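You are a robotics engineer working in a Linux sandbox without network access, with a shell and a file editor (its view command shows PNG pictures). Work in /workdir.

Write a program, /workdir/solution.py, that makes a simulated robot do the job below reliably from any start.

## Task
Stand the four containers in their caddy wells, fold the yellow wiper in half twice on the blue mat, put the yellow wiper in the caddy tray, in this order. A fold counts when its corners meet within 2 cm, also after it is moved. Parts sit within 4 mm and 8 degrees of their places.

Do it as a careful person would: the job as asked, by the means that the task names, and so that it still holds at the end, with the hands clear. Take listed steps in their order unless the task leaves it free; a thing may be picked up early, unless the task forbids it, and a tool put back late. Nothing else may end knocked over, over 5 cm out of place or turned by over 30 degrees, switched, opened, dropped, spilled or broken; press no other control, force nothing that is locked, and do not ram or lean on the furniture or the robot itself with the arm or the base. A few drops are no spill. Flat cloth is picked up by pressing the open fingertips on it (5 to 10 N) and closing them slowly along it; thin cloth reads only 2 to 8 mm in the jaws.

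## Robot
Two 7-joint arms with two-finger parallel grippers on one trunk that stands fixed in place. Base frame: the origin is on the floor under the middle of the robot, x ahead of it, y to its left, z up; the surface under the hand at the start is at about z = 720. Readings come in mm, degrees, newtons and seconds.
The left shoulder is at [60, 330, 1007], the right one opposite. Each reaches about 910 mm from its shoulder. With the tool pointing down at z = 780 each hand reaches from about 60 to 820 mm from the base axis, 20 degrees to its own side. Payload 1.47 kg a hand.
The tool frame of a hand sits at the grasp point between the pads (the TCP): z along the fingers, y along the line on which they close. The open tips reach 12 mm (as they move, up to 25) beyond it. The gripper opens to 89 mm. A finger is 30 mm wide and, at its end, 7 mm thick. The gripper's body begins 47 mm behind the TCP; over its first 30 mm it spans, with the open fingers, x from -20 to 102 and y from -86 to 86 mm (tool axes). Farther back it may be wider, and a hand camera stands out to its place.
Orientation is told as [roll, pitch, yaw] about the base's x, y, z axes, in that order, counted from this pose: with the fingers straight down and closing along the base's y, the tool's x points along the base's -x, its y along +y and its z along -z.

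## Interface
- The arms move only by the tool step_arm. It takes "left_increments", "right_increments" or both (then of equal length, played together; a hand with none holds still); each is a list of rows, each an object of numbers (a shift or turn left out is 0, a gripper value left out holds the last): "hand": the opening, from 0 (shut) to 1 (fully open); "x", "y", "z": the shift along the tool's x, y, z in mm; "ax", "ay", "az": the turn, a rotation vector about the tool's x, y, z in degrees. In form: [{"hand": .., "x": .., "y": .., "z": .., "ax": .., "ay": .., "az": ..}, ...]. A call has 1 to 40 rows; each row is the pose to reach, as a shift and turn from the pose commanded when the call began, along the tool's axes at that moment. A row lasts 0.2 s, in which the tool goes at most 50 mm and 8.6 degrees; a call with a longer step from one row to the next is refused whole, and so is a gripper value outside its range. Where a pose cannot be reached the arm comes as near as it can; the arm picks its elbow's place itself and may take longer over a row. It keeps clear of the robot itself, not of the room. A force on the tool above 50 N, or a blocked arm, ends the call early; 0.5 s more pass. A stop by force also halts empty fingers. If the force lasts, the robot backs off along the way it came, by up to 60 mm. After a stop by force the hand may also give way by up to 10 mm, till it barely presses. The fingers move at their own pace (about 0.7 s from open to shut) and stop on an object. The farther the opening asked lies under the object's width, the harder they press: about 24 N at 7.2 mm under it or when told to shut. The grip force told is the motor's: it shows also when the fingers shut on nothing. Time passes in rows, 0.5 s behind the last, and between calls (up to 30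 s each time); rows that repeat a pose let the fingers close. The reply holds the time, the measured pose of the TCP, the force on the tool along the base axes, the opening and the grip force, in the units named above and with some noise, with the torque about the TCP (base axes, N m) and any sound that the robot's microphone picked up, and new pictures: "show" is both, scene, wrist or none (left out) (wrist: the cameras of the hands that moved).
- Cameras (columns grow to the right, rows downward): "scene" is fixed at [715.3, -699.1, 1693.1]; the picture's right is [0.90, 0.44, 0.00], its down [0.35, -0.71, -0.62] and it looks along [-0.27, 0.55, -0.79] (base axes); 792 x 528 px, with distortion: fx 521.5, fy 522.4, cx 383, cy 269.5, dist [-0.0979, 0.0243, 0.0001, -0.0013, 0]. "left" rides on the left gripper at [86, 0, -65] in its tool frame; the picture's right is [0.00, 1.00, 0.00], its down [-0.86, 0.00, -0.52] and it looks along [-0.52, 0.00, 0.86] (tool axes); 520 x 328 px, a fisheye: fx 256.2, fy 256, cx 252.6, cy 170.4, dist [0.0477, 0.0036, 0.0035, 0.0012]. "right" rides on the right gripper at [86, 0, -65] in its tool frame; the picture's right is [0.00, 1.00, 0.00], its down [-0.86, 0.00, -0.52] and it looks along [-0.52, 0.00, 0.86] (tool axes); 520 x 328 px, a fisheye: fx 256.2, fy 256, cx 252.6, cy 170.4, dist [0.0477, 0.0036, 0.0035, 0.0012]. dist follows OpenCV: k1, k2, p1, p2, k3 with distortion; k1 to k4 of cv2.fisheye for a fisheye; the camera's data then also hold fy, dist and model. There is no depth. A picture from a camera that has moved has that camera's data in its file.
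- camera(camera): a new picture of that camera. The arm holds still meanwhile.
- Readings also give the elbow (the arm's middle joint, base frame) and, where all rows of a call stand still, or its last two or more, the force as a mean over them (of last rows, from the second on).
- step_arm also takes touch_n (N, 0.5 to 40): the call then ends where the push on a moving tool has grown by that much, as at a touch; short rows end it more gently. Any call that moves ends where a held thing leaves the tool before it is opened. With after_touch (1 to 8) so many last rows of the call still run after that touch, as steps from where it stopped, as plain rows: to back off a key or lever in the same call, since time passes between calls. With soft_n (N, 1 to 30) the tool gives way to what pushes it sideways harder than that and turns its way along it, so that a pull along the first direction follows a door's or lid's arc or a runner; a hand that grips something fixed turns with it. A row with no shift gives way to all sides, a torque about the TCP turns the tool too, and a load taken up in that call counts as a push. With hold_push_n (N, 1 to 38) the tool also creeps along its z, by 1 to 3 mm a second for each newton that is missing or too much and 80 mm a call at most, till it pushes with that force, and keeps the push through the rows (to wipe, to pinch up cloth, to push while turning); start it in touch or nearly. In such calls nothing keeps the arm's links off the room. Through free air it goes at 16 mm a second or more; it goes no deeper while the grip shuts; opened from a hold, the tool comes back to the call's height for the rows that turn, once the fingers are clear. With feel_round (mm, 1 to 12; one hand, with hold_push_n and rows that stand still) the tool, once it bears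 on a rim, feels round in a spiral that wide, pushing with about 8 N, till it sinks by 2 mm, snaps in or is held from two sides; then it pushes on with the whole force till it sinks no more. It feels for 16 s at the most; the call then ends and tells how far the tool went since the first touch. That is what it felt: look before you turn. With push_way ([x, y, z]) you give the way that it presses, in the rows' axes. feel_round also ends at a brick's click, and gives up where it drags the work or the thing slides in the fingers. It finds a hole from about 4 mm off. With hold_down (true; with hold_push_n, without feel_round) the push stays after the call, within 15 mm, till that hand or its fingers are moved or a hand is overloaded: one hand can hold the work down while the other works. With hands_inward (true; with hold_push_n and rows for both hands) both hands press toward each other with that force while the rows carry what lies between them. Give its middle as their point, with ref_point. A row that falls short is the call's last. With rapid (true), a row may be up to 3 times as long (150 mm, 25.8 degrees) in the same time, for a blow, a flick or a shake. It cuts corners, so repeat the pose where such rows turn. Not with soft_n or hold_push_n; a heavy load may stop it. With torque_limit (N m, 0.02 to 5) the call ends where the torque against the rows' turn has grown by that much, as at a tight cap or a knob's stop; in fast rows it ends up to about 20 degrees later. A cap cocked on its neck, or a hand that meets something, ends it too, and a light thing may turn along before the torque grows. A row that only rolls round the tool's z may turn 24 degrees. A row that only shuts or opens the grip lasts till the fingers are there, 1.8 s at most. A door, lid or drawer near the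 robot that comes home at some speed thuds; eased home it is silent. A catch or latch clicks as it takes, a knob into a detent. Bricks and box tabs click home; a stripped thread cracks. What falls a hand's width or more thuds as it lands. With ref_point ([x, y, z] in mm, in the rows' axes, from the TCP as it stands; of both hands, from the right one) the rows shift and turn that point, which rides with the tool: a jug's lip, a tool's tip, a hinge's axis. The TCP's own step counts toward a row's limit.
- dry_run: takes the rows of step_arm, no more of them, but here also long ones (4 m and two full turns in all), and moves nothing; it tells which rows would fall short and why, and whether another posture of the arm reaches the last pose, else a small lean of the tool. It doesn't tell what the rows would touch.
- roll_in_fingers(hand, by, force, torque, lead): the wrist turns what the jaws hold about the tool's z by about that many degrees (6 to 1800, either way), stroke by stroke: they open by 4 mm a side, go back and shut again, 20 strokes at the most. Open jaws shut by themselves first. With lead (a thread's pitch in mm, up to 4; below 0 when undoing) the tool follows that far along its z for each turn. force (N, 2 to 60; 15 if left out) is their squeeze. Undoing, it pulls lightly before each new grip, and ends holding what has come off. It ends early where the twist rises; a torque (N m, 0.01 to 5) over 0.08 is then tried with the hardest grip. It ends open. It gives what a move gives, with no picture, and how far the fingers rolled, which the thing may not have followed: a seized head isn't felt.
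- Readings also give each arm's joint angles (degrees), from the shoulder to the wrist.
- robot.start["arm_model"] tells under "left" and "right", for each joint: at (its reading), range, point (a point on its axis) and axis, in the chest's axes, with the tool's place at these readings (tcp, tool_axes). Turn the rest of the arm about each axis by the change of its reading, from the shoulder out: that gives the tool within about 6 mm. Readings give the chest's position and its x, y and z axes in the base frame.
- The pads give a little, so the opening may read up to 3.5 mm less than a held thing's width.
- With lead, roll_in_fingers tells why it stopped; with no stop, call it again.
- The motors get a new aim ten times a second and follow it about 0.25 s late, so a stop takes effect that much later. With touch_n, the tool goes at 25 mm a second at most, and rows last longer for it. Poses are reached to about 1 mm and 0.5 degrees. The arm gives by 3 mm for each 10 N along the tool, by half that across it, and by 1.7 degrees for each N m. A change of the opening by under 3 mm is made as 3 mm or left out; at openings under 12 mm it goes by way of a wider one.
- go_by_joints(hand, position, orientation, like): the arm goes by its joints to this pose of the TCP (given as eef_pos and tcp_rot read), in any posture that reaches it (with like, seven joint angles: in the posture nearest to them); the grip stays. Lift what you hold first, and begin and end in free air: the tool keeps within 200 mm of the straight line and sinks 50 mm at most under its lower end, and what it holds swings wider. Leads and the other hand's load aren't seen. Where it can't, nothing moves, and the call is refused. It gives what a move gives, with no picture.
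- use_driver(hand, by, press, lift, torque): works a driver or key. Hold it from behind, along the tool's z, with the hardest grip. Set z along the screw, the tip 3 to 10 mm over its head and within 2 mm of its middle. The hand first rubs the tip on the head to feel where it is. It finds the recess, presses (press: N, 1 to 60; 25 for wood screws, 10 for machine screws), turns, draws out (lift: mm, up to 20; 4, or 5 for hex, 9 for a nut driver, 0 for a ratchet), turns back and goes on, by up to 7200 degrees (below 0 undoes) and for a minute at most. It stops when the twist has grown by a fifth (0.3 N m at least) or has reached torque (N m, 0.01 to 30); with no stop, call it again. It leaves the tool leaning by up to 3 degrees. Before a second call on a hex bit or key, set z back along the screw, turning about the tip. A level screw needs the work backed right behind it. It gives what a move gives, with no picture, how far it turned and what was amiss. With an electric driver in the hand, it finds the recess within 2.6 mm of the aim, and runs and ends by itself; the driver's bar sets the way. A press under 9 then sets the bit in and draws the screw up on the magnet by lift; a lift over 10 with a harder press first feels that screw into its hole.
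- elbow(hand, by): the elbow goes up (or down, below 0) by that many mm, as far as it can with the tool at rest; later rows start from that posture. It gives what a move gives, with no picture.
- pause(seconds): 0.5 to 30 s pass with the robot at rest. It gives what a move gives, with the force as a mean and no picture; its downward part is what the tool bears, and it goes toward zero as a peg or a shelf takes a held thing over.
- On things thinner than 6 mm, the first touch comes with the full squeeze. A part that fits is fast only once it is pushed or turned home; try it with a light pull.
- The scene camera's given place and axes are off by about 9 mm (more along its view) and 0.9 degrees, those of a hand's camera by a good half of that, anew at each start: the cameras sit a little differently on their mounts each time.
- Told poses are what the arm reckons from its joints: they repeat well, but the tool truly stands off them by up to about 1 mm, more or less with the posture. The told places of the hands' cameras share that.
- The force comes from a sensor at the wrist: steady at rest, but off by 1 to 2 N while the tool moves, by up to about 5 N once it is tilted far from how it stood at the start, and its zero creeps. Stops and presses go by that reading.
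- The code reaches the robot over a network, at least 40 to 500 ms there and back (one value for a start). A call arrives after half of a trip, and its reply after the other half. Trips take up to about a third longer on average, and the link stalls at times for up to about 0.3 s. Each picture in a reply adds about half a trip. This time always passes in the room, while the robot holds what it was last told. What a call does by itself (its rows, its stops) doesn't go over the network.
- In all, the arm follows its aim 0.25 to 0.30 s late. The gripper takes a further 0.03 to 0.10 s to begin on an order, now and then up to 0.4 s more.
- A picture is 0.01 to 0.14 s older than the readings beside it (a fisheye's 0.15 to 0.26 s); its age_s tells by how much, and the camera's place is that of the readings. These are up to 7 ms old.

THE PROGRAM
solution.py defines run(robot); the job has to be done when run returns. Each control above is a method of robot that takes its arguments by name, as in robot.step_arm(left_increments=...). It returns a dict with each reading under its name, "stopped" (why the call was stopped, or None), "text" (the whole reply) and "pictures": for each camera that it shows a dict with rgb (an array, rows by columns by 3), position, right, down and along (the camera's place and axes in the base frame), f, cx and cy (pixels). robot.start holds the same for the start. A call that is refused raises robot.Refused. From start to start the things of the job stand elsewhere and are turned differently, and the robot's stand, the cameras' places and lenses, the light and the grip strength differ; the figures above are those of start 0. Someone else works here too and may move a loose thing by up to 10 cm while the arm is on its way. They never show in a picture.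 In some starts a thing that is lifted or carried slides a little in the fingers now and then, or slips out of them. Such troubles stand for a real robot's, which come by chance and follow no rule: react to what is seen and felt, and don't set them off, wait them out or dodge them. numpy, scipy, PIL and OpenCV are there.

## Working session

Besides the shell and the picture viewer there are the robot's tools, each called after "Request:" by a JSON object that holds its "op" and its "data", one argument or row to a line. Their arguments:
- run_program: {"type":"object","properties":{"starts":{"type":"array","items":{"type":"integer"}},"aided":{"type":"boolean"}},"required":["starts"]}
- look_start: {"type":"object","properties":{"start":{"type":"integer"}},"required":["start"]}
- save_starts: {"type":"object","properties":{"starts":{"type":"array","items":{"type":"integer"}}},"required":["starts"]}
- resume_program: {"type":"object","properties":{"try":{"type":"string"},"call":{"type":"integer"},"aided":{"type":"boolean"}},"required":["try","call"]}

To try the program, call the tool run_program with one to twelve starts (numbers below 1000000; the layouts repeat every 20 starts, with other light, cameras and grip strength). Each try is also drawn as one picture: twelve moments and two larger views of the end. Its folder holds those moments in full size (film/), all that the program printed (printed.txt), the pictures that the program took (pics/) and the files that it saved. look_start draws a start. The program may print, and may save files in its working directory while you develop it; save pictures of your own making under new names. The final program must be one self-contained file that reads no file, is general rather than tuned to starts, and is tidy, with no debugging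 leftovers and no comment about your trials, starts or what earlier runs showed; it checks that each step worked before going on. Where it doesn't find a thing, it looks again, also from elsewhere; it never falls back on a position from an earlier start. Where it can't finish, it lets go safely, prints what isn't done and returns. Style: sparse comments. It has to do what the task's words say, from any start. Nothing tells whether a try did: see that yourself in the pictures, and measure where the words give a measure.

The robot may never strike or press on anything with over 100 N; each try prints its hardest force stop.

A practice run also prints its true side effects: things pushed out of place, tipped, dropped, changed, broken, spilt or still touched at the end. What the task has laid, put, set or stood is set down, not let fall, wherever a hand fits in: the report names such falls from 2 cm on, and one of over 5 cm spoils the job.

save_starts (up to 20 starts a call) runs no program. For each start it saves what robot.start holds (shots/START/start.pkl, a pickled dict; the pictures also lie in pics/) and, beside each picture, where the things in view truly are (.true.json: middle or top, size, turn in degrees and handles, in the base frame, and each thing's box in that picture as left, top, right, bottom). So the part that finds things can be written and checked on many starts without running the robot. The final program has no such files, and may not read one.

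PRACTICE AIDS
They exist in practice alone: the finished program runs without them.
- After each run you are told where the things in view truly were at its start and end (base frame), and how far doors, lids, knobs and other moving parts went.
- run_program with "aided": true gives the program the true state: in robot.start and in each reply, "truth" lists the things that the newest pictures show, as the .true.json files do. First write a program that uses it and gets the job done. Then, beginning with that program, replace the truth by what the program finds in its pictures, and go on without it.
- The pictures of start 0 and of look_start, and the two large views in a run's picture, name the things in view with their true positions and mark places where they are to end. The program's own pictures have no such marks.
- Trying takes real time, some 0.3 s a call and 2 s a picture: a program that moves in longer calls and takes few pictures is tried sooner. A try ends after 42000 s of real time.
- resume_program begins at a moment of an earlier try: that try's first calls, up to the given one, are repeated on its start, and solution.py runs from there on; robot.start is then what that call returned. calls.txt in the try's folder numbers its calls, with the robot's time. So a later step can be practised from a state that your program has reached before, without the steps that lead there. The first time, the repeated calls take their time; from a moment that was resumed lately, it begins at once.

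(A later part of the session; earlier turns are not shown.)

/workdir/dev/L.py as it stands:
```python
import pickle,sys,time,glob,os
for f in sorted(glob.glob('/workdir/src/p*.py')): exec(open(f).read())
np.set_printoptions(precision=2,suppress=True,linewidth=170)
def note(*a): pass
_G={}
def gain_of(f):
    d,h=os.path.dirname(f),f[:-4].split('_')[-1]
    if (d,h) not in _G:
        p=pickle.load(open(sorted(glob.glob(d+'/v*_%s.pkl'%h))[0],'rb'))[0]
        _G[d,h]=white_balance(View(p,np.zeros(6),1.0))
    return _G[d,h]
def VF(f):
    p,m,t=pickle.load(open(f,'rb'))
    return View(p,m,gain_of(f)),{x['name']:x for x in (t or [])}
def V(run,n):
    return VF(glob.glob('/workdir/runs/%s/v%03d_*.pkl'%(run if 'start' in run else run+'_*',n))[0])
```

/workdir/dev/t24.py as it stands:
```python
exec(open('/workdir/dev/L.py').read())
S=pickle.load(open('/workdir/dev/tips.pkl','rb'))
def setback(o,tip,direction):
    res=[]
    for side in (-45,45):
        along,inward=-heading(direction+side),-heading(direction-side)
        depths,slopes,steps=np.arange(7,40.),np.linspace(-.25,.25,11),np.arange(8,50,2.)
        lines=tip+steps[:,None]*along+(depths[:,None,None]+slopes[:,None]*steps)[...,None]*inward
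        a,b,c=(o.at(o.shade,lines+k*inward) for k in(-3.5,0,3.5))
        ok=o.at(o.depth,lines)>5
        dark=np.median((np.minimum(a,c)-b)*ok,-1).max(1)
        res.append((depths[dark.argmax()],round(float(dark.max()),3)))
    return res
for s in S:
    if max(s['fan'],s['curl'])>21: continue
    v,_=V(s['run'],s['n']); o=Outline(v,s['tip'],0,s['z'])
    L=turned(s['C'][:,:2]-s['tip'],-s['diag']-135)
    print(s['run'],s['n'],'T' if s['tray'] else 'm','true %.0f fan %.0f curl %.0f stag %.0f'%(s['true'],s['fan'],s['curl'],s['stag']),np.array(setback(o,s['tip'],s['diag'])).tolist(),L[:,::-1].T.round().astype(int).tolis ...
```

```bash
cd /workdir; python3 dev/sum.py 142 | cut -c1-220 | head -220
```

```text
== 40: seated 4 t285 near274
 | l q0.0 c0:46 w8.1 | b64 r q0.9 c2:1 w3.1 g277 | b68 l q1.3 c1:2 w2.1 g252 | b70 !(the wiper cannot be taken where it lies 435.50) | l q0.3 c1:3 w7.3 w6.8 w2.1 | b77 r q0.7 c3:5 w2.3 g345 | b75 lD q1.2 c2:2 w3.1 g226 |
== 41: seated 4 t172 near224
 | l q0.0 c0:28 w8.3 | b58 r q1.3 c2:3 w2.5 g278 | b94 l q1.3 c1:1 w2.5 g234 | m286/284/281 FLAT t311
 w2.5,2.5 strip flaw 4.2 [[149,-1,3],[147,0,1],[-150,-1,2],[-146,2,3]] 5.50 w5.0,4.0 pinched v44 [[121,69,2],[118,70,1],[-114,74,2],[-97,79,3]]
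  P [150.  148.5] stagger 9.50 heel 12.74 d 134.80 true ([[-1,-1,3,-2],[1,5,4,-11],[1,4,6,7]],17)
  M v47 fan 17.25 curl 4.91 true ([[-1,-1,3,-2],[1,5,4,-11],[1,4,6,7]],17)
  P [150.5 148.5] stagger 9.50 heel 13.39 d 134.70 true ([[-1,-1,3,-2],[1,5,4,-11],[1,4,6,7]],17) w4.3
  P [145.5 143. ] stagger 4.00 heel 6.70 d 119.51 true ([[1,1,3,-5],[1,6,4,-10],[5,8,10,11]],18)
  M v52 fan 2.84 curl 5.82 true ([[1,1,3,-5],[1,6,4,-10],[5,8,10,11]],18) PASSED 1 REDO 452.30
 | rD q1.0 c2:1 w2.5 | b63 l q0.6 c2:99 w3.6 g278 | b92 r q1.3 c2:1 w2.5 g295 | b61 l q0.3 c1:100 w5.8 w4.0 g297 | b67 l q0.6 c3:8 w2.9 g199 | b93 r q1.2 c0:41 w4.0 g226 | b69 !(the wiper cannot be taken where it lies 73
 w2.5,2.5 strip flaw 6.2 [[141,2,3],[-133,-8,29],[-152,1,1],[144,5,1]] 7 w5.0,4.3 pinched v78 [[113,73,3],[-91,64,29],[-111,71,1],[114,76,1]]
  P [150.5 146. ] stagger 1.50 heel 5.69 d 134.60 true ([[6,-22,7,9],[1,-7,5,0],[5,37,8,7]],44)
  M v81 fan 6.88 curl 24.46 true ([[6,-22,7,9],[1,-7,5,0],[5,37,8,7]],44) REDO 1169.00
 | lD q1.0 c2:1 w2.5 | b94 r q1.1 c2:5 w2.9 g217 | m290/275/267 w2.5,2.5 | m291/291/294 FLAT t1300
 w7.9,4.3 w2.5,2.9 strip flaw 12.8 [[156,-10,5],[137,4,2],[-152,0,17],[-141,6,1]] !(the first fold is uneven 1360.40) | RESULT timeup
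== 42: !(the swab canister did not go into its well ) !(the swab canister cannot be taken where it lies ) seated 4 t380 near325
 | l q0.0 c3:6 w2.0 | b75 r q0.8 c1:2 w2.3 g377 | b79 lD q1.3 c0:2 w3.2 g241 | b54 | b64 r q0.5 c3:6 w9.2 w2.9 g200 | b56 !(the wiper cannot be taken where it lies 645.50) | lD q0.5 c1:167 w7.2 w6.0 w6.0 | b58 !(the wipe
 w2.3,2.3 strip flaw 2.7 [[151,-1,5],[145,0,4],[-149,1,5],[-146,0,1]] 7 w4.4,6.4 pinched v88 [[114,76,6],[103,78,2],[-116,74,4],[-112,73,1]]
  P [151.  149.5] stagger 11.50 heel 3.84 d 133.63 true ([[1,-5,2,2],[4,-15,3,8],[1,7,11,4]],24)
  M v91 fan 24.98 curl 10.93 true ([[1,-5,2,2],[4,-15,3,8],[1,7,11,4]],24) REDO 1165.50
 | lD q1.0 c2:9 w5.2 w2.3 | b65 r q0.0 c3:42 w6.4 g307 | b96 r q1.3 c3:1 w2.0 g221 | RESULT timeup
== 43: seated 4 t236 near274
 | l q0.0 c0:39 w7.1 | b67 r q0.8 c1:122 w5.6 w3.2 g245 | m289/189/16 w4.1,7.7 | lD q0.8 c0:30 w6.5 w6.0 w2.4 | b48 !(the wiper lies in a bundle 495.60) | lD q0.8 c2:12 w2.0 | b77 r q1.0 c2:124 w3.2 g226 | b72 l q0.9 c2:
 w2.4,2.4 strip flaw 3.1 [[-148,0,2],[-149,-1,1],[149,0,3],[148,1,5]] 5.50 w5.6,4.1 pinched v69 [[-116,71,2],[-117,70,1],[117,74,3],[116,74,4]]
  P [149. 148.] stagger 4.50 heel 4.64 d 136.23 true ([[-1,1,1,0],[-1,2,0,-1],[7,6,2,1]],6)
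  M v72 fan 5.72 curl 8.78 true ([[-1,1,1,0],[-1,2,0,-1],[7,6,2,1]],6)
  P [149. 148.] stagger 3.50 heel 5.65 d 136.05 true ([[-1,1,1,0],[-1,2,0,-1],[7,6,2,1]],6) w4.4
  P [144. 148.] stagger 8.50 heel 12.69 d 117.88 true ([[-4,-2,2,4],[-1,3,1,-2],[14,15,10,7]],11)
  M v77 fan 3.83 curl 9.17 true ([[-4,-2,2,4],[-1,3,1,-2],[14,15,10,7]],11) PASSED 1 REDO 1243.50
 | RESULT timeup
== 44: seated 4 t240 near273
 | l q0.0 c0:37 w6.8 | b94 r q0.9 c2:2 w2.9 g328 | b76 l q1.2 c1:1 w2.3 g252 | m288/282/276 FLAT t386
 w2.3,2.3 strip flaw 5.1 [[152,0,4],[141,1,1],[-152,-4,5],[-141,2,9]] 7 w10.8,3.6 w9.5,4.0 w10.8,11.2 pinched v54 [[118,71,4],[114,72,1],[-113,76,3],[-105,76,8]]
  P [172.5 159. ] stagger 16.50 heel 43.71 d 141.85 true ([[-4,-9,13,-1],[-11,33,21,-42],[1,1,3,1]],75) REDO 505.90
 | lD q1.0 c0:7 w3.2 | b42 !(the wiper lies in a bundle 559.50) | lD q1.2 c0:4 w5.6 w2.9 | b69 r q1.2 c1:110 w9.2 w4.3 g221 | b45 | b63 l q1.0 c0:118 w2.9 g239 | b63 r q0.1 c2:12 w5.6 w6.8 w3.6 g256 | b44 | b66 r q1.2 c3
== 45: seated 4 t236 near275
 | l q0.0 c0:37 w8.8 | b59 r q0.0 c2:36 w7.1 g195 | b68 l q1.2 c3:2 w2.4 g205 | b117 r q1.2 c0:2 w2.4 g229 | b99 l q1.3 c1:2 w2.4 g232 | b85 r q0.1 c3:37 w4.4 w4.8 g282 | b83 r q1.2 c0:2 w2.7 g216 | m282/215/181 w2.4,2.4
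 w2.4,2.4 strip flaw 2.1 [[149,2,4],[144,-4,16],[-146,1,12],[-147,1,2]] 5.50 w5.3,4.1 pinched v79 [[111,80,5],[102,76,16],[-93,84,15],[-112,77,1]]
  P [147.  148.5] stagger 5.00 heel 5.63 d 131.70 true ([[3,-1,-1,-1],[5,-8,-6,9],[1,1,20,6]],23)
  M v82 fan 16.24 curl 17.41 true ([[3,-1,-1,-1],[5,-8,-6,9],[1,1,20,6]],23) REDO 1243.10
 | RESULT timeup
== 46: <stopped in row 5 (right hand): the held thing left the tool; the commanded pose is now the measured on> !(a move ended early (stopped in row 5 (right hand): the held ) <stopped in row 6 (right hand): the held thi
 | l q0.0 c0:44 w5.2 | b77 r q0.9 c1:5 w2.0 g256 | b65 l q1.3 c0:2 w2.5 g241 | m292/283/276 FLAT t529
 w2.5,2.5 strip flaw 2.9 [[150,0,3],[-149,0,1],[-148,1,3],[147,-1,4]] 7 w5.2,3.5 pinched v59 [[121,71,2],[-112,72,1],[-112,73,2],[118,70,4]]
  P [146.  147.5] stagger 5.50 heel 4.74 d 135.24 true ([[0,1,2,-2],[1,2,-1,-1],[2,4,5,1]],6)
  M v62 fan 2.83 curl 4.07 true ([[0,1,2,-2],[1,2,-1,-1],[2,4,5,1]],6)
  P [145.5 148.5] stagger 5.50 heel 5.71 d 135.29 true ([[0,1,2,-2],[1,2,-1,-1],[2,4,5,1]],6) w4.8
  P [143.5 143.5] stagger 2.50 heel 4.01 d 121.39 true ([[1,0,-1,-1],[-1,3,0,-2],[6,8,10,5]],6)
  M v67 fan 6.82 curl 4.78 true ([[1,0,-1,-1],[-1,3,0,-2],[6,8,10,5]],6) PASSED 1 REDO 694.10
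 | rD q1.0 c2:1 w5.5 w5.5 w3.2 | b44 !(the wiper lies in a bundle 780.50) | l q0.6 c3:5 w2.0 | b72 r q1.2 c2:1 w2.5 g244 | b117 l q1.3 c1:3 w2.5 g247 | b105 r q1.2 c0:1 w2.8 g242 | m288/252/223 w2.5,5.2 | m289/290/294 FL
 w2.5,2.5 strip flaw 2.4 [[-147,1,2],[146,0,7],[149,0,1],[-149,-1,1]] 5.50 w6.0,3.5 pinched v81 [[-107,80,2],[105,81,7],[111,81,1],[-113,77,1]]
  P [145.5 147.5] stagger 4.50 heel 6.63 d 134.81 true ([[2,-4,1,1],[-2,-6,3,5],[4,1,3,4]],12)
  M v84 fan 8.73 curl 6.22 true ([[2,-4,1,1],[-2,-6,3,5],[4,1,3,4]],12)
  P [145.5 148. ] stagger 4.50 heel 10.57 d 134.64 true ([[2,-4,1,1],[-2,-6,3,5],[4,1,3,4]],12) w4.8
  P [139.5 143.5] stagger 6.00 heel 15.06 d 119.26 true ([[-1,0,2,-1],[4,-7,-1,4],[11,5,9,9]],12)
  M v89 fan 14.98 curl 8.93 true ([[-1,0,2,-1],[4,-7,-1,4],[11,5,9,9]],12) REDO 1230.70
 | RESULT timeup
== 47: <stopped in row 2 (left hand): the held thing left the tool; the commanded pose is now the measured one> !(a move ended early (stopped in row 2 (left hand): the held t) !(the swab canister did not go into its well
 | l q0.0 c0:36 w5.5 | b63 r q0.4 c2:5 w3.5 g253 | b74 l q0.5 c3:9 w2.5 g204 | b104 r q0.9 c1:3 w2.5 g360 | b86 lD q1.3 c0:1 w2.8 g220 | b60 !(the wiper cannot be taken where it lies 538.80) | lD q1.1 c3:1 w2.5 | b81 r q
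 w2.5,2.5 strip flaw 2.0 [[149,0,4],[-148,-1,1],[-148,2,5],[147,0,5]] 5.50 w10.5,2.8 w4.8,3.5 pinched v76 [[116,64,4],[-118,72,1],[-115,75,5],[116,63,5]]
  P [148.5 154.5] stagger 16.50 heel 24.88 d 135.53 true ([[-7,6,7,-7],[4,-3,-5,4],[3,1,7,1]],17)
  M v79 fan 2.82 curl 5.70 true ([[-7,6,7,-7],[4,-3,-5,4],[3,1,7,1]],17)
  P [148.5 154.5] stagger 14.50 heel 25.85 d 135.56 true ([[-7,6,7,-7],[4,-3,-5,4],[3,1,7,1]],17) w5.2
  P [140.5 145.5] stagger 1.50 heel 29.30 d 119.16 true ([[-5,5,6,-5],[5,-3,-4,2],[6,6,14,5]],16)
  M v84 fan 2.84 curl 8.80 true ([[-5,5,6,-5],[5,-3,-4,2],[6,6,14,5]],16) PASSED 1 REDO 829.10
 | lD q1.0 c1:1 w2.5 | b63 r q0.7 c3:74 w6.5 w3.5 g239 | b39 | b49 !(the wiper lies in a bundle 966.00) | l q0.6 c0:11 w8.5 w3.2 | b56 r q0.6 c1:3 w0.0 w2.5 g224 | b107 l q1.3 c2:2 w2.8 g250 | b104 r q1.3 c1:2 w2.5 g230 
 w2.5,2.5 strip flaw 4.7 [[-149,-3,5],[-144,1,3],[149,2,11],[145,1,5]] 7 w5.2,5.2 pinched v101 [[-111,67,5],[-104,73,2],[118,70,9],[115,68,4]]
  P [150.5 148. ] stagger 6.50 heel 11.32 d 134.49 true ([[1,-2,1,-1],[4,-8,0,5],[10,7,1,2]],14)
  M v104 fan 15.04 curl 8.81 true ([[1,-2,1,-1],[4,-8,0,5],[10,7,1,2]],14)
  P [151. 148.] stagger 7.50 heel 12.67 d 134.34 true ([[1,-2,1,-1],[4,-8,0,5],[10,7,1,2]],14) w4.0
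  P [142.5 145.5] stagger 3.50 heel 9.88 d 123.04 true ([[1,-5,3,1],[4,-5,-1,3],[15,13,5,8]],12)
  M v109 fan 6.77 curl 9.83 true ([[1,-5,3,1],[4,-5,-1,3],[15,13,5,8]],12) PASSED 2 REDO 1362.20
 | RESULT timeup
== 48: !(the lens fluid vial slipped ) !(the duster can slipped ) !(the duster can slipped ) seated 4 t360 near224
 | l q0.0 c3:22 w2.0 | b78 r q1.2 c1:2 w2.3 g325 | b103 l q1.3 c2:2 w2.3 g251 | m286/263/251 w2.3,2.3 | m292/291/289 FLAT t535
 w2.3,3.2 strip flaw 2.4 [[-150,-1,1],[-146,2,4],[150,-1,4],[145,0,1]] 7 w5.2,4.4 pinched v77 [[-114,74,1],[-97,80,4],[121,72,4],[117,72,1]]
  P [149.5 148.5] stagger 8.50 heel 8.69 d 133.90 true ([[3,-3,0,0],[6,-11,1,4],[5,12,1,3]],19)
  M v80 fan 18.85 curl 9.03 true ([[3,-3,0,0],[6,-11,1,4],[5,12,1,3]],19) REDO 628.50
 | lD q1.0 c2:3 w1.2 w4.0 | b65 r q0.0 c0:63 w4.8 g309 | b92 r q1.3 c0:2 w3.6 g243 | b117 l q1.3 c3:3 w2.3 g243 | b111 r q1.2 c2:3 w2.3 g243 | b114 l q1.3 c1:0 w2.3 g246 | b101 r q1.3 c0:3 w3.2 g252 | !(a pleat does not 
== 49: seated 4 t224 near274
 | l q0.0 c0:36 w3.3 | b55 !(the wiper lies in a bundle 271.20) | l q0.8 c2:2 w3.3 | b83 r q1.2 c1:2 w2.3 g239 | m287/275/267 w6.9,5.9 | m290/288/293 FLAT t429
 w2.3,2.3 strip flaw 4.2 [[-149,-3,1],[-145,0,1],[151,1,5],[143,2,5]] 5.50 w5.0,4.0 pinched v56 [[-113,72,1],[-103,73,1],[120,68,5],[114,71,5]]
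  P [151.  148.5] stagger 8.00 heel 12.78 d 133.89 true ([[4,-2,-1,-2],[3,-8,1,5],[5,6,1,2]],13)
  M v59 fan 2.77 curl 4.19 true ([[4,-2,-1,-2],[3,-8,1,5],[5,6,1,2]],13)
  P [151.  149.5] stagger 7.50 heel 12.05 d 133.77 true ([[4,-2,-1,-2],[3,-8,1,5],[5,6,1,2]],13) w4.3
  P [140.  142.5] stagger 3.50 heel 6.24 d 124.61 true ([[3,-9,5,0],[1,-12,7,4],[10,10,6,8]],23)
  M v64 fan 7.64 curl 4.70 true ([[3,-9,5,0],[1,-12,7,4],[10,10,6,8]],23) PASSED 1 REDO 568.00
 | lD q1.0 c2:3 w2.3 | b59 r q1.2 c3:1 w2.3 g230 | b74 l q0.1 c1:34 w5.6 g265 | b88 l q1.3 c2:2 w3.6 g225 | b96 r q0.8 c0:48 w5.9 w5.3 w5.9 g268 | b65 r q0.2 c1:9 w3.6 g231 | b56 l q0.4 c2:9 w6.3 g235 | !(a pleat does no
== 50: <stopped in row 8 (right hand): the held thing left the tool; the commanded pose is now the measured on> !(a move ended early (stopped in row 8 (right hand): the held ) !(the duster can slipped ) !(the rinse bottl
 RESULT False 630.50
== 51: !(the swab canister did not go into its well ) seated 4 t254 near225
 | l q0.0 c0:28 w7.2 | b58 r q1.0 c2:2 w2.4 g207 | b84 l q1.3 c3:3 w5.5 w5.5 g224 | m288/256/256 w4.3,4.8 | m291/293/291 FLAT t462
 w2.4,2.4 strip flaw 2.8 [[149,0,1],[-149,0,1],[-148,2,6],[148,-1,3]] 5.50 w5.2,6.0 pinched v57 [[113,79,1],[-117,71,1],[-115,73,6],[112,79,3]]
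  P [158.5 149.5] stagger 7.50 heel 2.82 d 134.69 true ([[-1,1,1,-2],[-10,21,-2,-8],[2,1,10,1]],30)
  M v60 fan 30.44 curl 9.34 true ([[-1,1,1,-2],[-10,21,-2,-8],[2,1,10,1]],30) REDO 550.70
 | lD q1.0 c2:9 w5.5 w5.5 w2.4 | b59 r q0.0 c3:42 w6.0 g290 | b85 r q0.7 c0:1 w2.9 g336 | b85 l q1.2 c3:2 w2.4 g231 | m291/285/278 FLAT t794
 w2.4,2.4 strip flaw 3.3 [[-152,0,1],[142,1,3],[150,1,7],[-139,-2,21]] 7 w6.5,3.6 pinched v69 [[-116,72,1],[111,70,2],[116,71,7],[-101,71,18]]
  P [156.5 147.5] stagger 5.50 heel 3.85 d 135.45 true ([[7,-3,1,-5],[15,-4,-6,-6],[1,5,2,21]],31)
  M v72 fan 23.75 curl 15.60 true ([[7,-3,1,-5],[15,-4,-6,-6],[1,5,2,21]],31) REDO 888.00
 | lD q1.0 c1:10 w4.3 w5.5 w5.2 | b81 r q0.0 c1:84 w2.4 g288 | b94 r q1.3 c0:2 w6.8 g185 | b98 l q1.3 c1:2 w2.4 g230 | b96 r q1.3 c2:2 w2.9 g232 | b93 l q1.1 c3:1 w2.4 g235 | b99 r q1.3 c0:3 w4.3 w2.4 g221 | !(a pleat do
```

```bash
cd /workdir; cp -r src src_142; python3 dev/t24.py; cat dev/t23.py | head -40; ls dev
```

```text
137_start21 49 m true 17 fan 13 curl 12 stag 8 [[7.0, -0.001], [38.0, 0.004]] [[-3, 7, -2, -2], [1, -4, 0, 3]]
137_start21 51 m true 17 fan 14 curl 11 stag 8 [[8.0, -0.0], [38.0, 0.005]] [[-3, 7, -2, -2], [2, -4, 1, 4]]
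137_start21 53 m true 17 fan 15 curl 11 stag 8 [[19.0, -0.001], [38.0, 0.005]] [[-3, 7, -2, -2], [2, -4, 1, 4]]
137_start22 53 m true 7 fan 5 curl 4 stag 6 [[7.0, 0.006], [34.0, 0.005]] [[1, 4, 1, -1], [-4, -4, -3, -2]]
137_start22 57 T true 7 fan 6 curl 3 stag 6 [[8.0, 0.005], [36.0, 0.008]] [[-2, 1, 2, -4], [-3, -3, -1, 0]]
137_start24 56 m true 18 fan 18 curl 5 stag 6 [[7.0, 0.011], [23.0, 0.003]] [[2, -2, -7, 7], [6, 9, 3, -6]]
137_start24 67 m true 12 fan 15 curl 4 stag 8 [[39.0, 0.004], [18.0, 0.002]] [[-2, 5, -5, -4], [1, -3, 2, 5]]
137_start24 71 T true 7 fan 7 curl 6 stag 4 [[16.0, 0.003], [39.0, 0.002]] [[1, 3, -3, -1], [-2, -1, 0, 2]]
137_start25 59 m true 17 fan 8 curl 12 stag 4 [[7.0, 0.014], [15.0, 0.005]] [[2, 0, 0, 8], [-4, -2, 3, -4]]
137_start25 61 m true 13 fan 9 curl 11 stag 4 [[7.0, 0.04], [23.0, 0.004]] [[2, 1, -1, 8], [-4, -2, 1, -5]]
137_start25 63 m true 14 fan 13 curl 10 stag 4 [[35.0, 0.002], [15.0, 0.003]] [[-1, -3, -3, 5], [-4, -2, 2, -5]]
137_start28 58 m true 19 fan 8 curl 2 stag 4 [[28.0, 0.005], [23.0, 0.002]] [[-1, -2, 1, 15], [4, -1, -3, -7]]
137_start28 62 T true 13 fan 14 curl 3 stag 4 [[7.0, 0.057], [27.0, 0.002]] [[-7, -5, 5, 4], [2, 3, -1, -5]]
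137_start31 51 m true 12 fan 10 curl 10 stag 2 [[7.0, 0.073], [30.0, 0.003]] [[2, 9, -2, 0], [-4, -2, 0, 0]]
137_start31 53 m true 14 fan 16 curl 5 stag 2 [[7.0, 0.0], [7.0, 0.0]] [[-1, 7, -5, -3], [-3, -4, 2, 2]]
137_start31 57 T true 12 fan 10 curl 8 stag 2 [[7.0, 0.006], [34.0, 0.002]] [[2, 10, -1, 0], [-4, -2, 0, -1]]
137_start37 72 m true 16 fan 17 curl 8 stag 4 [[7.0, 0.042], [38.0, 0.008]] [[-7, 5, -2, -5], [2, -6, -2, 0]]
138_start20 88 m true 8 fan 5 curl 2 stag 6 [[29.0, 0.005], [37.0, 0.008]] [[2, 1, 0, -2], [-2, -1, -3, -1]]
138_start20 92 T true 10 fan 6 curl 4 stag 6 [[25.0, 0.011], [35.0, 0.004]] [[1, 2, -1, -2], [-1, -2, -2, 1]]
138_start26 52 m true 29 fan 14 curl 20 stag 4 [[7.0, 0.0], [7.0, 0.0]] [[-4, 13, 11, 3], [3, -6, 2, -6]]
138_start26 54 m true 20 fan 12 curl 16 stag 4 [[26.0, 0.003], [26.0, 0.002]] [[-4, 12, 5, 3], [3, -6, -3, -6]]
138_start26 56 m true 20 fan 14 curl 16 stag 4 [[26.0, 0.002], [26.0, 0.003]] [[-5, 11, 4, 2], [4, -5, -2, -5]]
138_start27 67 m true 18 fan 7 curl 15 stag 6 [[23.0, 0.003], [9.0, 0.005]] [[0, 3, 4, -2], [-2, -1, 3, 1]]
138_start27 69 m true 17 fan 7 curl 14 stag 6 [[25.0, 0.003], [35.0, 0.005]] [[0, 3, 4, -2], [-3, -2, 1, 0]]
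138_start27 71 m true 16 fan 7 curl 14 stag 6 [[26.0, 0.003], [35.0, 0.006]] [[0, 3, 3, -2], [-3, -2, 1, 0]]
138_start27 75 T true 17 fan 5 curl 14 stag 6 [[8.0, 0.001], [32.0, 0.006]] [[-1, 1, 4, -2], [0, -1, 5, 3]]
138_start27 97 m true 23 fan 20 curl 15 stag 6 [[7.0, 0.016], [17.0, 0.003]] [[1, 7, -7, -3], [-2, -4, 4, 2]]
138_start30 76 m true 18 fan 21 curl 9 stag 10 [[8.0, 0.073], [18.0, 0.005]] [[-8, 7, -4, -8], [-1, -6, 1, 4]]
138_start32 58 m true 14 fan 10 curl 1 stag 11 [[7.0, 0.0], [23.0, 0.001]] [[3, -3, 1, 3], [6, -1, -4, 9]]
138_start32 62 T true 16 fan 4 curl -1 stag 4 [[11.0, 0.135], [7.0, 0.0]] [[5, -2, 11, 4], [2, -1, -2, 1]]
138_start34 53 m true 8 fan 5 curl 0 stag 6 [[7.0, 0.0], [27.0, 0.003]] [[3, 0, 0, 7], [5, 4, 0, 2]]
138_start34 57 T true 6 fan 7 curl 3 stag 3 [[38.0, 0.001], [14.0, 0.003]] [[-1, -2, -3, 1], [0, 1, 0, -2]]
138_start34 82 m true 67 fan 7 curl 6 stag 6 [[7.0, 0.0], [7.0, 0.0]] [[8, 64, 2, 0], [5, 19, -2, 2]]
138_start34 84 m true 67 fan 7 curl 4 stag 6 [[7.0, 0.0], [7.0, 0.0]] [[7, 64, 2, -1], [5, 20, -2, 3]]
138_start34 88 T true 45 fan 5 curl 10 stag 5 [[7.0, 0.001], [31.0, 0.001]] [[4, 43, 2, -2], [0, 4, -1, 0]]
138_start36 54 m true 28 fan 19 curl 12 stag 15 [[16.0, 0.002], [17.0, 0.002]] [[-9, 8, -4, -11], [1, -6, 9, 14]]
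138_start38 126 m true 20 fan 13 curl 6 stag 5 [[17.0, 0.001], [25.0, 0.003]] [[-5, 14, 4, 4], [3, -4, -4, -4]]
138_start38 130 T true 14 fan 15 curl 7 stag 5 [[17.0, 0.001], [27.0, 0.004]] [[-7, 5, -5, -3], [1, -5, 0, -1]]
138_start39 62 m true 18 fan 19 curl 7 stag 6 [[7.0, 0.083], [31.0, 0.005]] [[-7, -3, 2, 6], [4, 1, -1, -7]]
138_start39 81 m true 15 fan 12 curl 11 stag 4 [[7.0, 0.0], [12.0, 0.004]] [[-2, 7, -1, -1], [2, -4, -3, 0]]
138_start39 83 m true 13 fan 12 curl 8 stag 4 [[27.0, 0.0], [10.0, 0.003]] [[-3, 6, -1, -2], [1, -3, -3, 0]]
138_start39 87 T true 18 fan 9 curl 10 stag 6 [[7.0, 0.035], [16.0, 0.005]] [[-2, 9, -3, -1], [8, 4, -1, 3]]
142_start41 46 m true 17 fan 17 curl 5 stag 10 [[7.0, 0.03], [22.0, 0.005]] [[-1, -4, -6, 8], [3, 6, 2, -5]]
142_start41 51 T true 18 fan 3 curl 6 stag 4 [[7.0, 0.043], [25.0, 0.004]] [[-5, -8, -8, 7], [1, 5, 2, -3]]
142_start43 71 m true 6 fan 6 curl 9 stag 4 [[39.0, 0.006], [13.0, 0.001]] [[1, -2, -1, 0], [-3, -2, -3, -3]]
142_start43 76 T true 11 fan 4 curl 9 stag 8 [[15.0, 0.002], [20.0, 0.003]] [[5, 0, -1, 0], [4, 6, 1, -2]]
142_start45 81 m true 23 fan 16 curl 17 stag 5 [[35.0, 0.001], [7.0, 0.0]] [[-6, 7, 5, -5], [2, -4, -3, 7]]
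142_start46 61 m true 6 fan 3 curl 4 stag 6 [[39.0, 0.001], [11.0, 0.002]] [[0, -1, 0, 3], [1, 1, -2, 1]]
142_start46 66 T true 6 fan 7 curl 5 stag 2 [[37.0, 0.004], [14.0, 0.001]] [[0, -2, 1, 3], [-4, 0, -1, -3]]
142_start46 83 m true 12 fan 9 curl 6 stag 4 [[7.0, 0.0], [13.0, 0.002]] [[2, 9, -1, -2], [-4, -3, 0, 1]]
142_start46 88 T true 12 fan 15 curl 9 stag 6 [[26.0, 0.001], [21.0, 0.004]] [[-4, 3, -2, -4], [2, -6, -3, 2]]
142_start47 78 m true 17 fan 3 curl 6 stag 16 [[30.0, 0.001], [13.0, 0.003]] [[2, -2, -1, 2], [15, 1, -1, 15]]
142_start47 83 T true 16 fan 3 curl 9 stag 2 [[7.0, 0.0], [12.0, 0.001]] [[1, -1, -1, 3], [13, 0, -1, 12]]
142_start47 103 m true 14 fan 15 curl 9 stag 6 [[9.0, 0.04], [19.0, 0.004]] [[-6, 5, -3, -5], [2, -4, -1, 4]]
142_start47 108 T true 12 fan 7 curl 10 stag 4 [[7.0, 0.048], [26.0, 0.006]] [[-2, 8, 0, -2], [2, -1, -4, 1]]
142_start48 79 m true 19 fan 19 curl 9 stag 8 [[8.0, 0.069], [18.0, 0.005]] [[-6, 9, -1, -2], [4, -3, 3, 5]]
142_start49 58 m true 13 fan 3 curl 4 stag 8 [[7.0, 0.026], [18.0, 0.004]] [[-6, 6, -1, -2], [-1, -4, 1, 5]]
142_start49 63 T true 23 fan 8 curl 5 stag 4 [[17.0, 0.063], [20.0, 0.005]] [[3, 20, -3, 3], [-3, -3, 0, 2]]
exec(open('/workdir/dev/L.py').read())
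S=pickle.load(open('/workdir/dev/tips.pkl','rb'))
ims=[]
for s in S:
    if s['tray']!=int(sys.argv[1]) or max(s['fan'],s['curl'])>21: continue
    v,_=V(s['run'],s['n'])
    g=plane_grid([40,40],55,0.43); P=s['tip']+turned(g,s['diag']+135)
    im=v.sample(v.rgb,lift(P,s['z']+3)); sh=np.log(im[...,1]+10); m=np.median(sh[100:200,100:200])
    out=cv2.cvtColor(np.clip(150+(sh-m)*500,0,255).astype(np.uint8),cv2.COLOR_GRAY2BGR)
    for i,c in enumerate(s['C']):
        q=v.on_plane(v.project(c),s['z']+3); q=(turned(q-s['tip'],-s['diag']-135)+15)/0.43
        cv2.circle(out,(int(q[1]),int(q[0])),2,(0,0,255),-1)
    cv2.putText(out,'%s v%d t%d f%d c%d s%d'%(s['run'].replace('_start','/'),s['n'],s['true'],s['fan'],s['curl'],s['stag']),(3,250),0,.42,(255,0,0),1)
    ims.append(out)
while len(ims)%6: ims.append(ims[0]*0)
cv2.imwrite('/workdir/dev/m.png',np.vstack([np.hstack(ims[i:i+6]) for i in range(0,len(ims),6)]))
L.py
cm.py
cu.py
dbg.py
e1.py
e10.py
e11.py
e12.py
e13.py
e14.py
e2.py
e3.py
e4.py
e5.py
e6.py
e7.py
e8.py
e9.py
edit.py
edit116.py
edit127.py
edit130.py
edit138.py
edit139.py
edit139b.py
edit139c.py
edit139d.py
geo.py
hs.py
jw.py
lib0.py
m.png
m1.png
m1.py
m2.png
m2.py
m3.py
m4.py
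m5.py
m6.py
m7.py
m8.py
m9.py
mock.py
mont.py
moved.py
p4_old.py
p4_v2.py
pick.py
pm.py
s1.py
sheet.py
sheet_left_0.png
sheet_left_10.png
sheet_right_0.png
sheet_right_10.png
sheet_scene_0.png
sheet_scene_12.png
sheet_scene_16.png
sheet_scene_4.png
sheet_scene_8.png
sm.py
src_112
src_115
src_116
src_123
src_127
src_137
src_138
sum.py
t1.py
t10.py
t11.py
t12.py
t13.py
t14.py
t15.py
t16.py
t17.py
t18.py
t19.py
t2.py
t20.py
t21.py
t22.py
t23.py
t24.py
t25.py
t3.py
t4.py
t5.py
t6.py
t7.py
t8.py
t9.py
t_sag.py
tf.py
tips.pkl
tp.py
tr.py
vb.py
vf.py
vm.py
vz.py
x1.py
x2.py
zm.py
```

```bash
cd /workdir; cat dev/moved.py; python3 dev/moved.py 142; python3 dev/moved.py 138; grep -v "^  T \|^  elbow" runs/142_start42/log.txt | sed -n 1,75p | cut -c1-200
```

```text
import pickle,glob,sys,numpy as np
for d in sorted(glob.glob('/workdir/runs/%s_start*'%sys.argv[1])):
    last={}
    for f in sorted(glob.glob(d+'/v*.pkl')):
        T=pickle.load(open(f,'rb'))[2] or []
        for t in T:
            if t['name'] in ('laser line leaflet','wipe-down caddy'):
                c=np.array(t['centre']); n=t['name']
                if n in last and np.abs(c-last[n][0]).max()>1.5: print(d[-11:],n,last[n][1],'->',f.split('/')[-1],last[n][0],c)
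                last[n]=c,f.split('/')[-1]
142_start42 laser line leaflet v054_right.pkl -> v055_right.pkl [ 841. -150.  853.] [ 856. -151.  853.]
142_start42 laser line leaflet v056_right.pkl -> v057_right.pkl [ 856. -151.  853.] [ 862. -150.  853.]
142_start42 laser line leaflet v057_right.pkl -> v058_right.pkl [ 862. -150.  853.] [ 867. -149.  853.]
142_start47 laser line leaflet v052_right.pkl -> v053_right.pkl [791. -50. 853.] [795. -49. 853.]
142_start49 wipe-down caddy v013_right.pkl -> v018_right.pkl [ 456. -290.  737.] [ 456. -292.  737.]
142_start51 laser line leaflet v041_right.pkl -> v042_right.pkl [ 741. -100.  853.] [744. -99. 853.]
138_start20 wipe-down caddy v027_right.pkl -> v028_right.pkl [ 456. -291.  737.] [ 512. -241.  737.]
138_start38 wipe-down caddy v044_right.pkl -> v045_right.pkl [ 406. -390.  737.] [ 430. -301.  737.]
138_start38 laser line leaflet v067_right.pkl -> v070_right.pkl [ 741. -100.  853.] [782. -97. 853.]
138_start39 laser line leaflet v038_right.pkl -> v039_right.pkl [ 741. -150.  853.] [ 746. -148.  853.]
survey {'left': [1.07, 1.0, 0.93], 'right': [1.05, 1.0, 0.95]} {'left': array([-0.4,  4.4,  3. ,  0.1,  0.3, -0.1]), 'right': array([ 5.3, -4.5,  2.7,  0.3,  0.3, -0.4])} 530.37 [ 470.6 -439.3   -0. ]
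  see lens fluid vial [697.4 252.3] 0.94 ('v8', [0.4, 0.3])
  see swab canister [510.  351.8] 0.91 ('v8', [0.0, 0.8])
  see duster can [476.9   5. ] 0.98 ('v8', [0.9, 1.0])
  see rinse bottle [534.4 233.1] 0.96 ('v8', [0.4, 0.1])
STAND duster can 25.10
  over duster can [476.1   5.3] 0.81 ('v9', [0.1, 1.3])
  near duster can [476.1   5.8] 0.83 ('v10', [0.1, 1.8]) yaw 270.00 gap 75.19
  grip right 40.00 27.6 [ 0.  -0.1 -0.1]
  route [[476.0, 5.0, 880.0, 270.0, 0.0, 0.0], [543.0, -235.0, 880.0, 270.0, 0.0, 0.0], [610.0, -475.0, 880.0, 270.0, 0.0, 0.0]]
  sag 0
  sag 0
  caddy [ 0.4  0.2 -0.2] 0.56
  down True [-0.2 -0.1  0.3 -0.1 -0.1  0. ] [ 0.2 -0.9 -0.1]
STAND rinse bottle 67.90
  see lens fluid vial [583.4 138.3] 0.00 ('v15', [-113.6, -113.7])
  see swab canister [510.3 351.1] 0.98 ('v15', [0.3, 0.1])
  over rinse bottle [533.7 233.4] 1.00 ('v15', [-0.3, 0.4])
  near rinse bottle [533.9 233.4] 1.00 ('v16', [-0.1, 0.4]) yaw 180.00 gap 31.07
  grip left 49.10 25.6 [ 0.2 -0.7  0.1]
  route [[533.0, 234.0, 834.0, 180.0, 0.0, 0.0], [517.0, 207.0, 834.0, 180.0, 0.0, 0.0], [500.0, 180.0, 834.0, 180.0, 0.0, 0.0]]
  sag 0
  sag 0
  set True -0.60 [ 0.6 -0.6 -1.7]
  see lens fluid vial [696.6 251.9] 0.97 ('v20', [-0.4, -0.1])
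  see swab canister [396.3 237.1] 0.00 ('v20', [-113.7, -113.9])
  over rinse bottle [502.3 180.3] 1.00 ('v20', [0.3, 0.3])
  near rinse bottle [502.1 180.1] 0.99 ('v21', [0.1, 0.1]) yaw 270.00 gap 100.00
  grip right 49.10 26.4 [ 0.1 -1.   0. ]
  route [[502.0, 180.0, 884.0, 270.0, 0.0, 0.0], [556.0, -89.0, 884.0, 270.0, 0.0, 0.0], [610.0, -358.0, 884.0, 270.0, 0.0, 0.0]]
  sag 0
  sag 0
  caddy [ 0.4 -0.  -0. ] 0.39
  down True [ 0.3  0.3 -0.2 -0.1 -0.1 -0.2] [ 0.4 -0.7 -0.4]
STAND lens fluid vial 140.20
  see swab canister [510.9 351.6] 0.88 ('v26', [0.9, 0.6])
  over lens fluid vial [698.1 252.4] 0.86 ('v26', [1.1, 0.4])
  near lens fluid vial [697.8 252.7] 0.92 ('v27', [0.8, 0.7]) yaw 40.00 gap 16.86
  grip left 22.80 22.7 [ 0.7 -0.3 -0.3]
  route [[697.0, 252.0, 819.0, 40.0, 0.0, 0.0], [644.0, 171.0, 819.0, 40.0, 0.0, 0.0], [590.0, 90.0, 819.0, 40.0, 0.0, 0.0]]
  sag 0
  sag 0
  set True -0.80 [ 0.5 -0.4 -0.4]
  over lens fluid vial [591.2  89.7] 0.84 ('v31', [0.2, 0.7])
  near lens fluid vial [591.2  90.6] 0.92 ('v32', [0.2, 1.6]) yaw 270.00 gap 100.00
  grip right 22.80 22.4 [ 0.  -0.7 -0.4]
  route [[592.0, 90.0, 869.0, 270.0, 0.0, 0.0], [680.0, -374.0, 869.0, 180.0, 0.0, 0.0], [610.0, -419.0, 869.0, 90.0, 0.0, 0.0]]
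  sag 2
  sag 2
  caddy [-0.5 -0.3 -0.1] 0.44
  down True [ 0.2 -0.1  3.1 -0.1 -0.1 -0.4] [-0.1 -1.6 -0.3]
STAND swab canister 216.30
  over swab canister [510.1 351.7] 0.95 ('v37', [0.1, 0.7])
  near swab canister [510.1 351.7] 0.98 ('v38', [0.1, 0.7]) yaw 180.00 gap 100.00
  grip left 32.00 27.5 [ 0.9 -0.3 -0.3]
  route [[510.0, 351.0, 824.0, 180.0, 0.0, 0.0], [490.0, 281.0, 824.0, 180.0, 0.0, 0.0], [470.0, 210.0, 824.0, 180.0, 0.0, 0.0]]
  sag 0
  sag 2
  set True 2.10 [ 0.4 -0.2  0.1]
  over swab canister [470.2 211.2] 0.93 ('v42', [0.2, 1.2])
  near swab canister [470.4 211.4] 0.98 ('v43', [0.4, 1.4]) yaw 270.00 gap 100.00
  grip right 32.00 27.3 [ 0.2 -0.8 -0.1]
  route [[471.0, 212.0, 874.0, 270.0, 0.0, 0.0], [540.0, -162.0, 982.0, 270.0, 0.0, 0.0], [610.0, -535.0, 982.0, 270.0, 0.0, 0.0]]
  sag 0
  sag 7
  route [[608.0, -535.0, 881.0, 270.0, 0.0, 0.0], [680.0, -500.0, 881.0, 295.0, 0.0, 0.0], [695.0, -285.0, 881.0, 320.0, 0.0, 0.0]]
  sag 7
  sag 7
  set True 6.90 [ 0.7 -0.9 -0.2]
  caddy [-0.   0.3  0.2] 0.64
TROUBLE the swab canister did not go into its well [ 380.4  548.6 1019.8  180.2   -0.2    0. ] [ 470.1 -495.7 1004.   270.1   15.1    0.3] 298.50
  seated? swab canister [-18.5  21.5] 0.16
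  seated? swab canister [-7.5 21.5] 0.08
  lying? swab canister [ 646.6 -322.8] 26.00 1.00 ('v52', [-50.4, -36.8])
STAND swab canister 314.80
```

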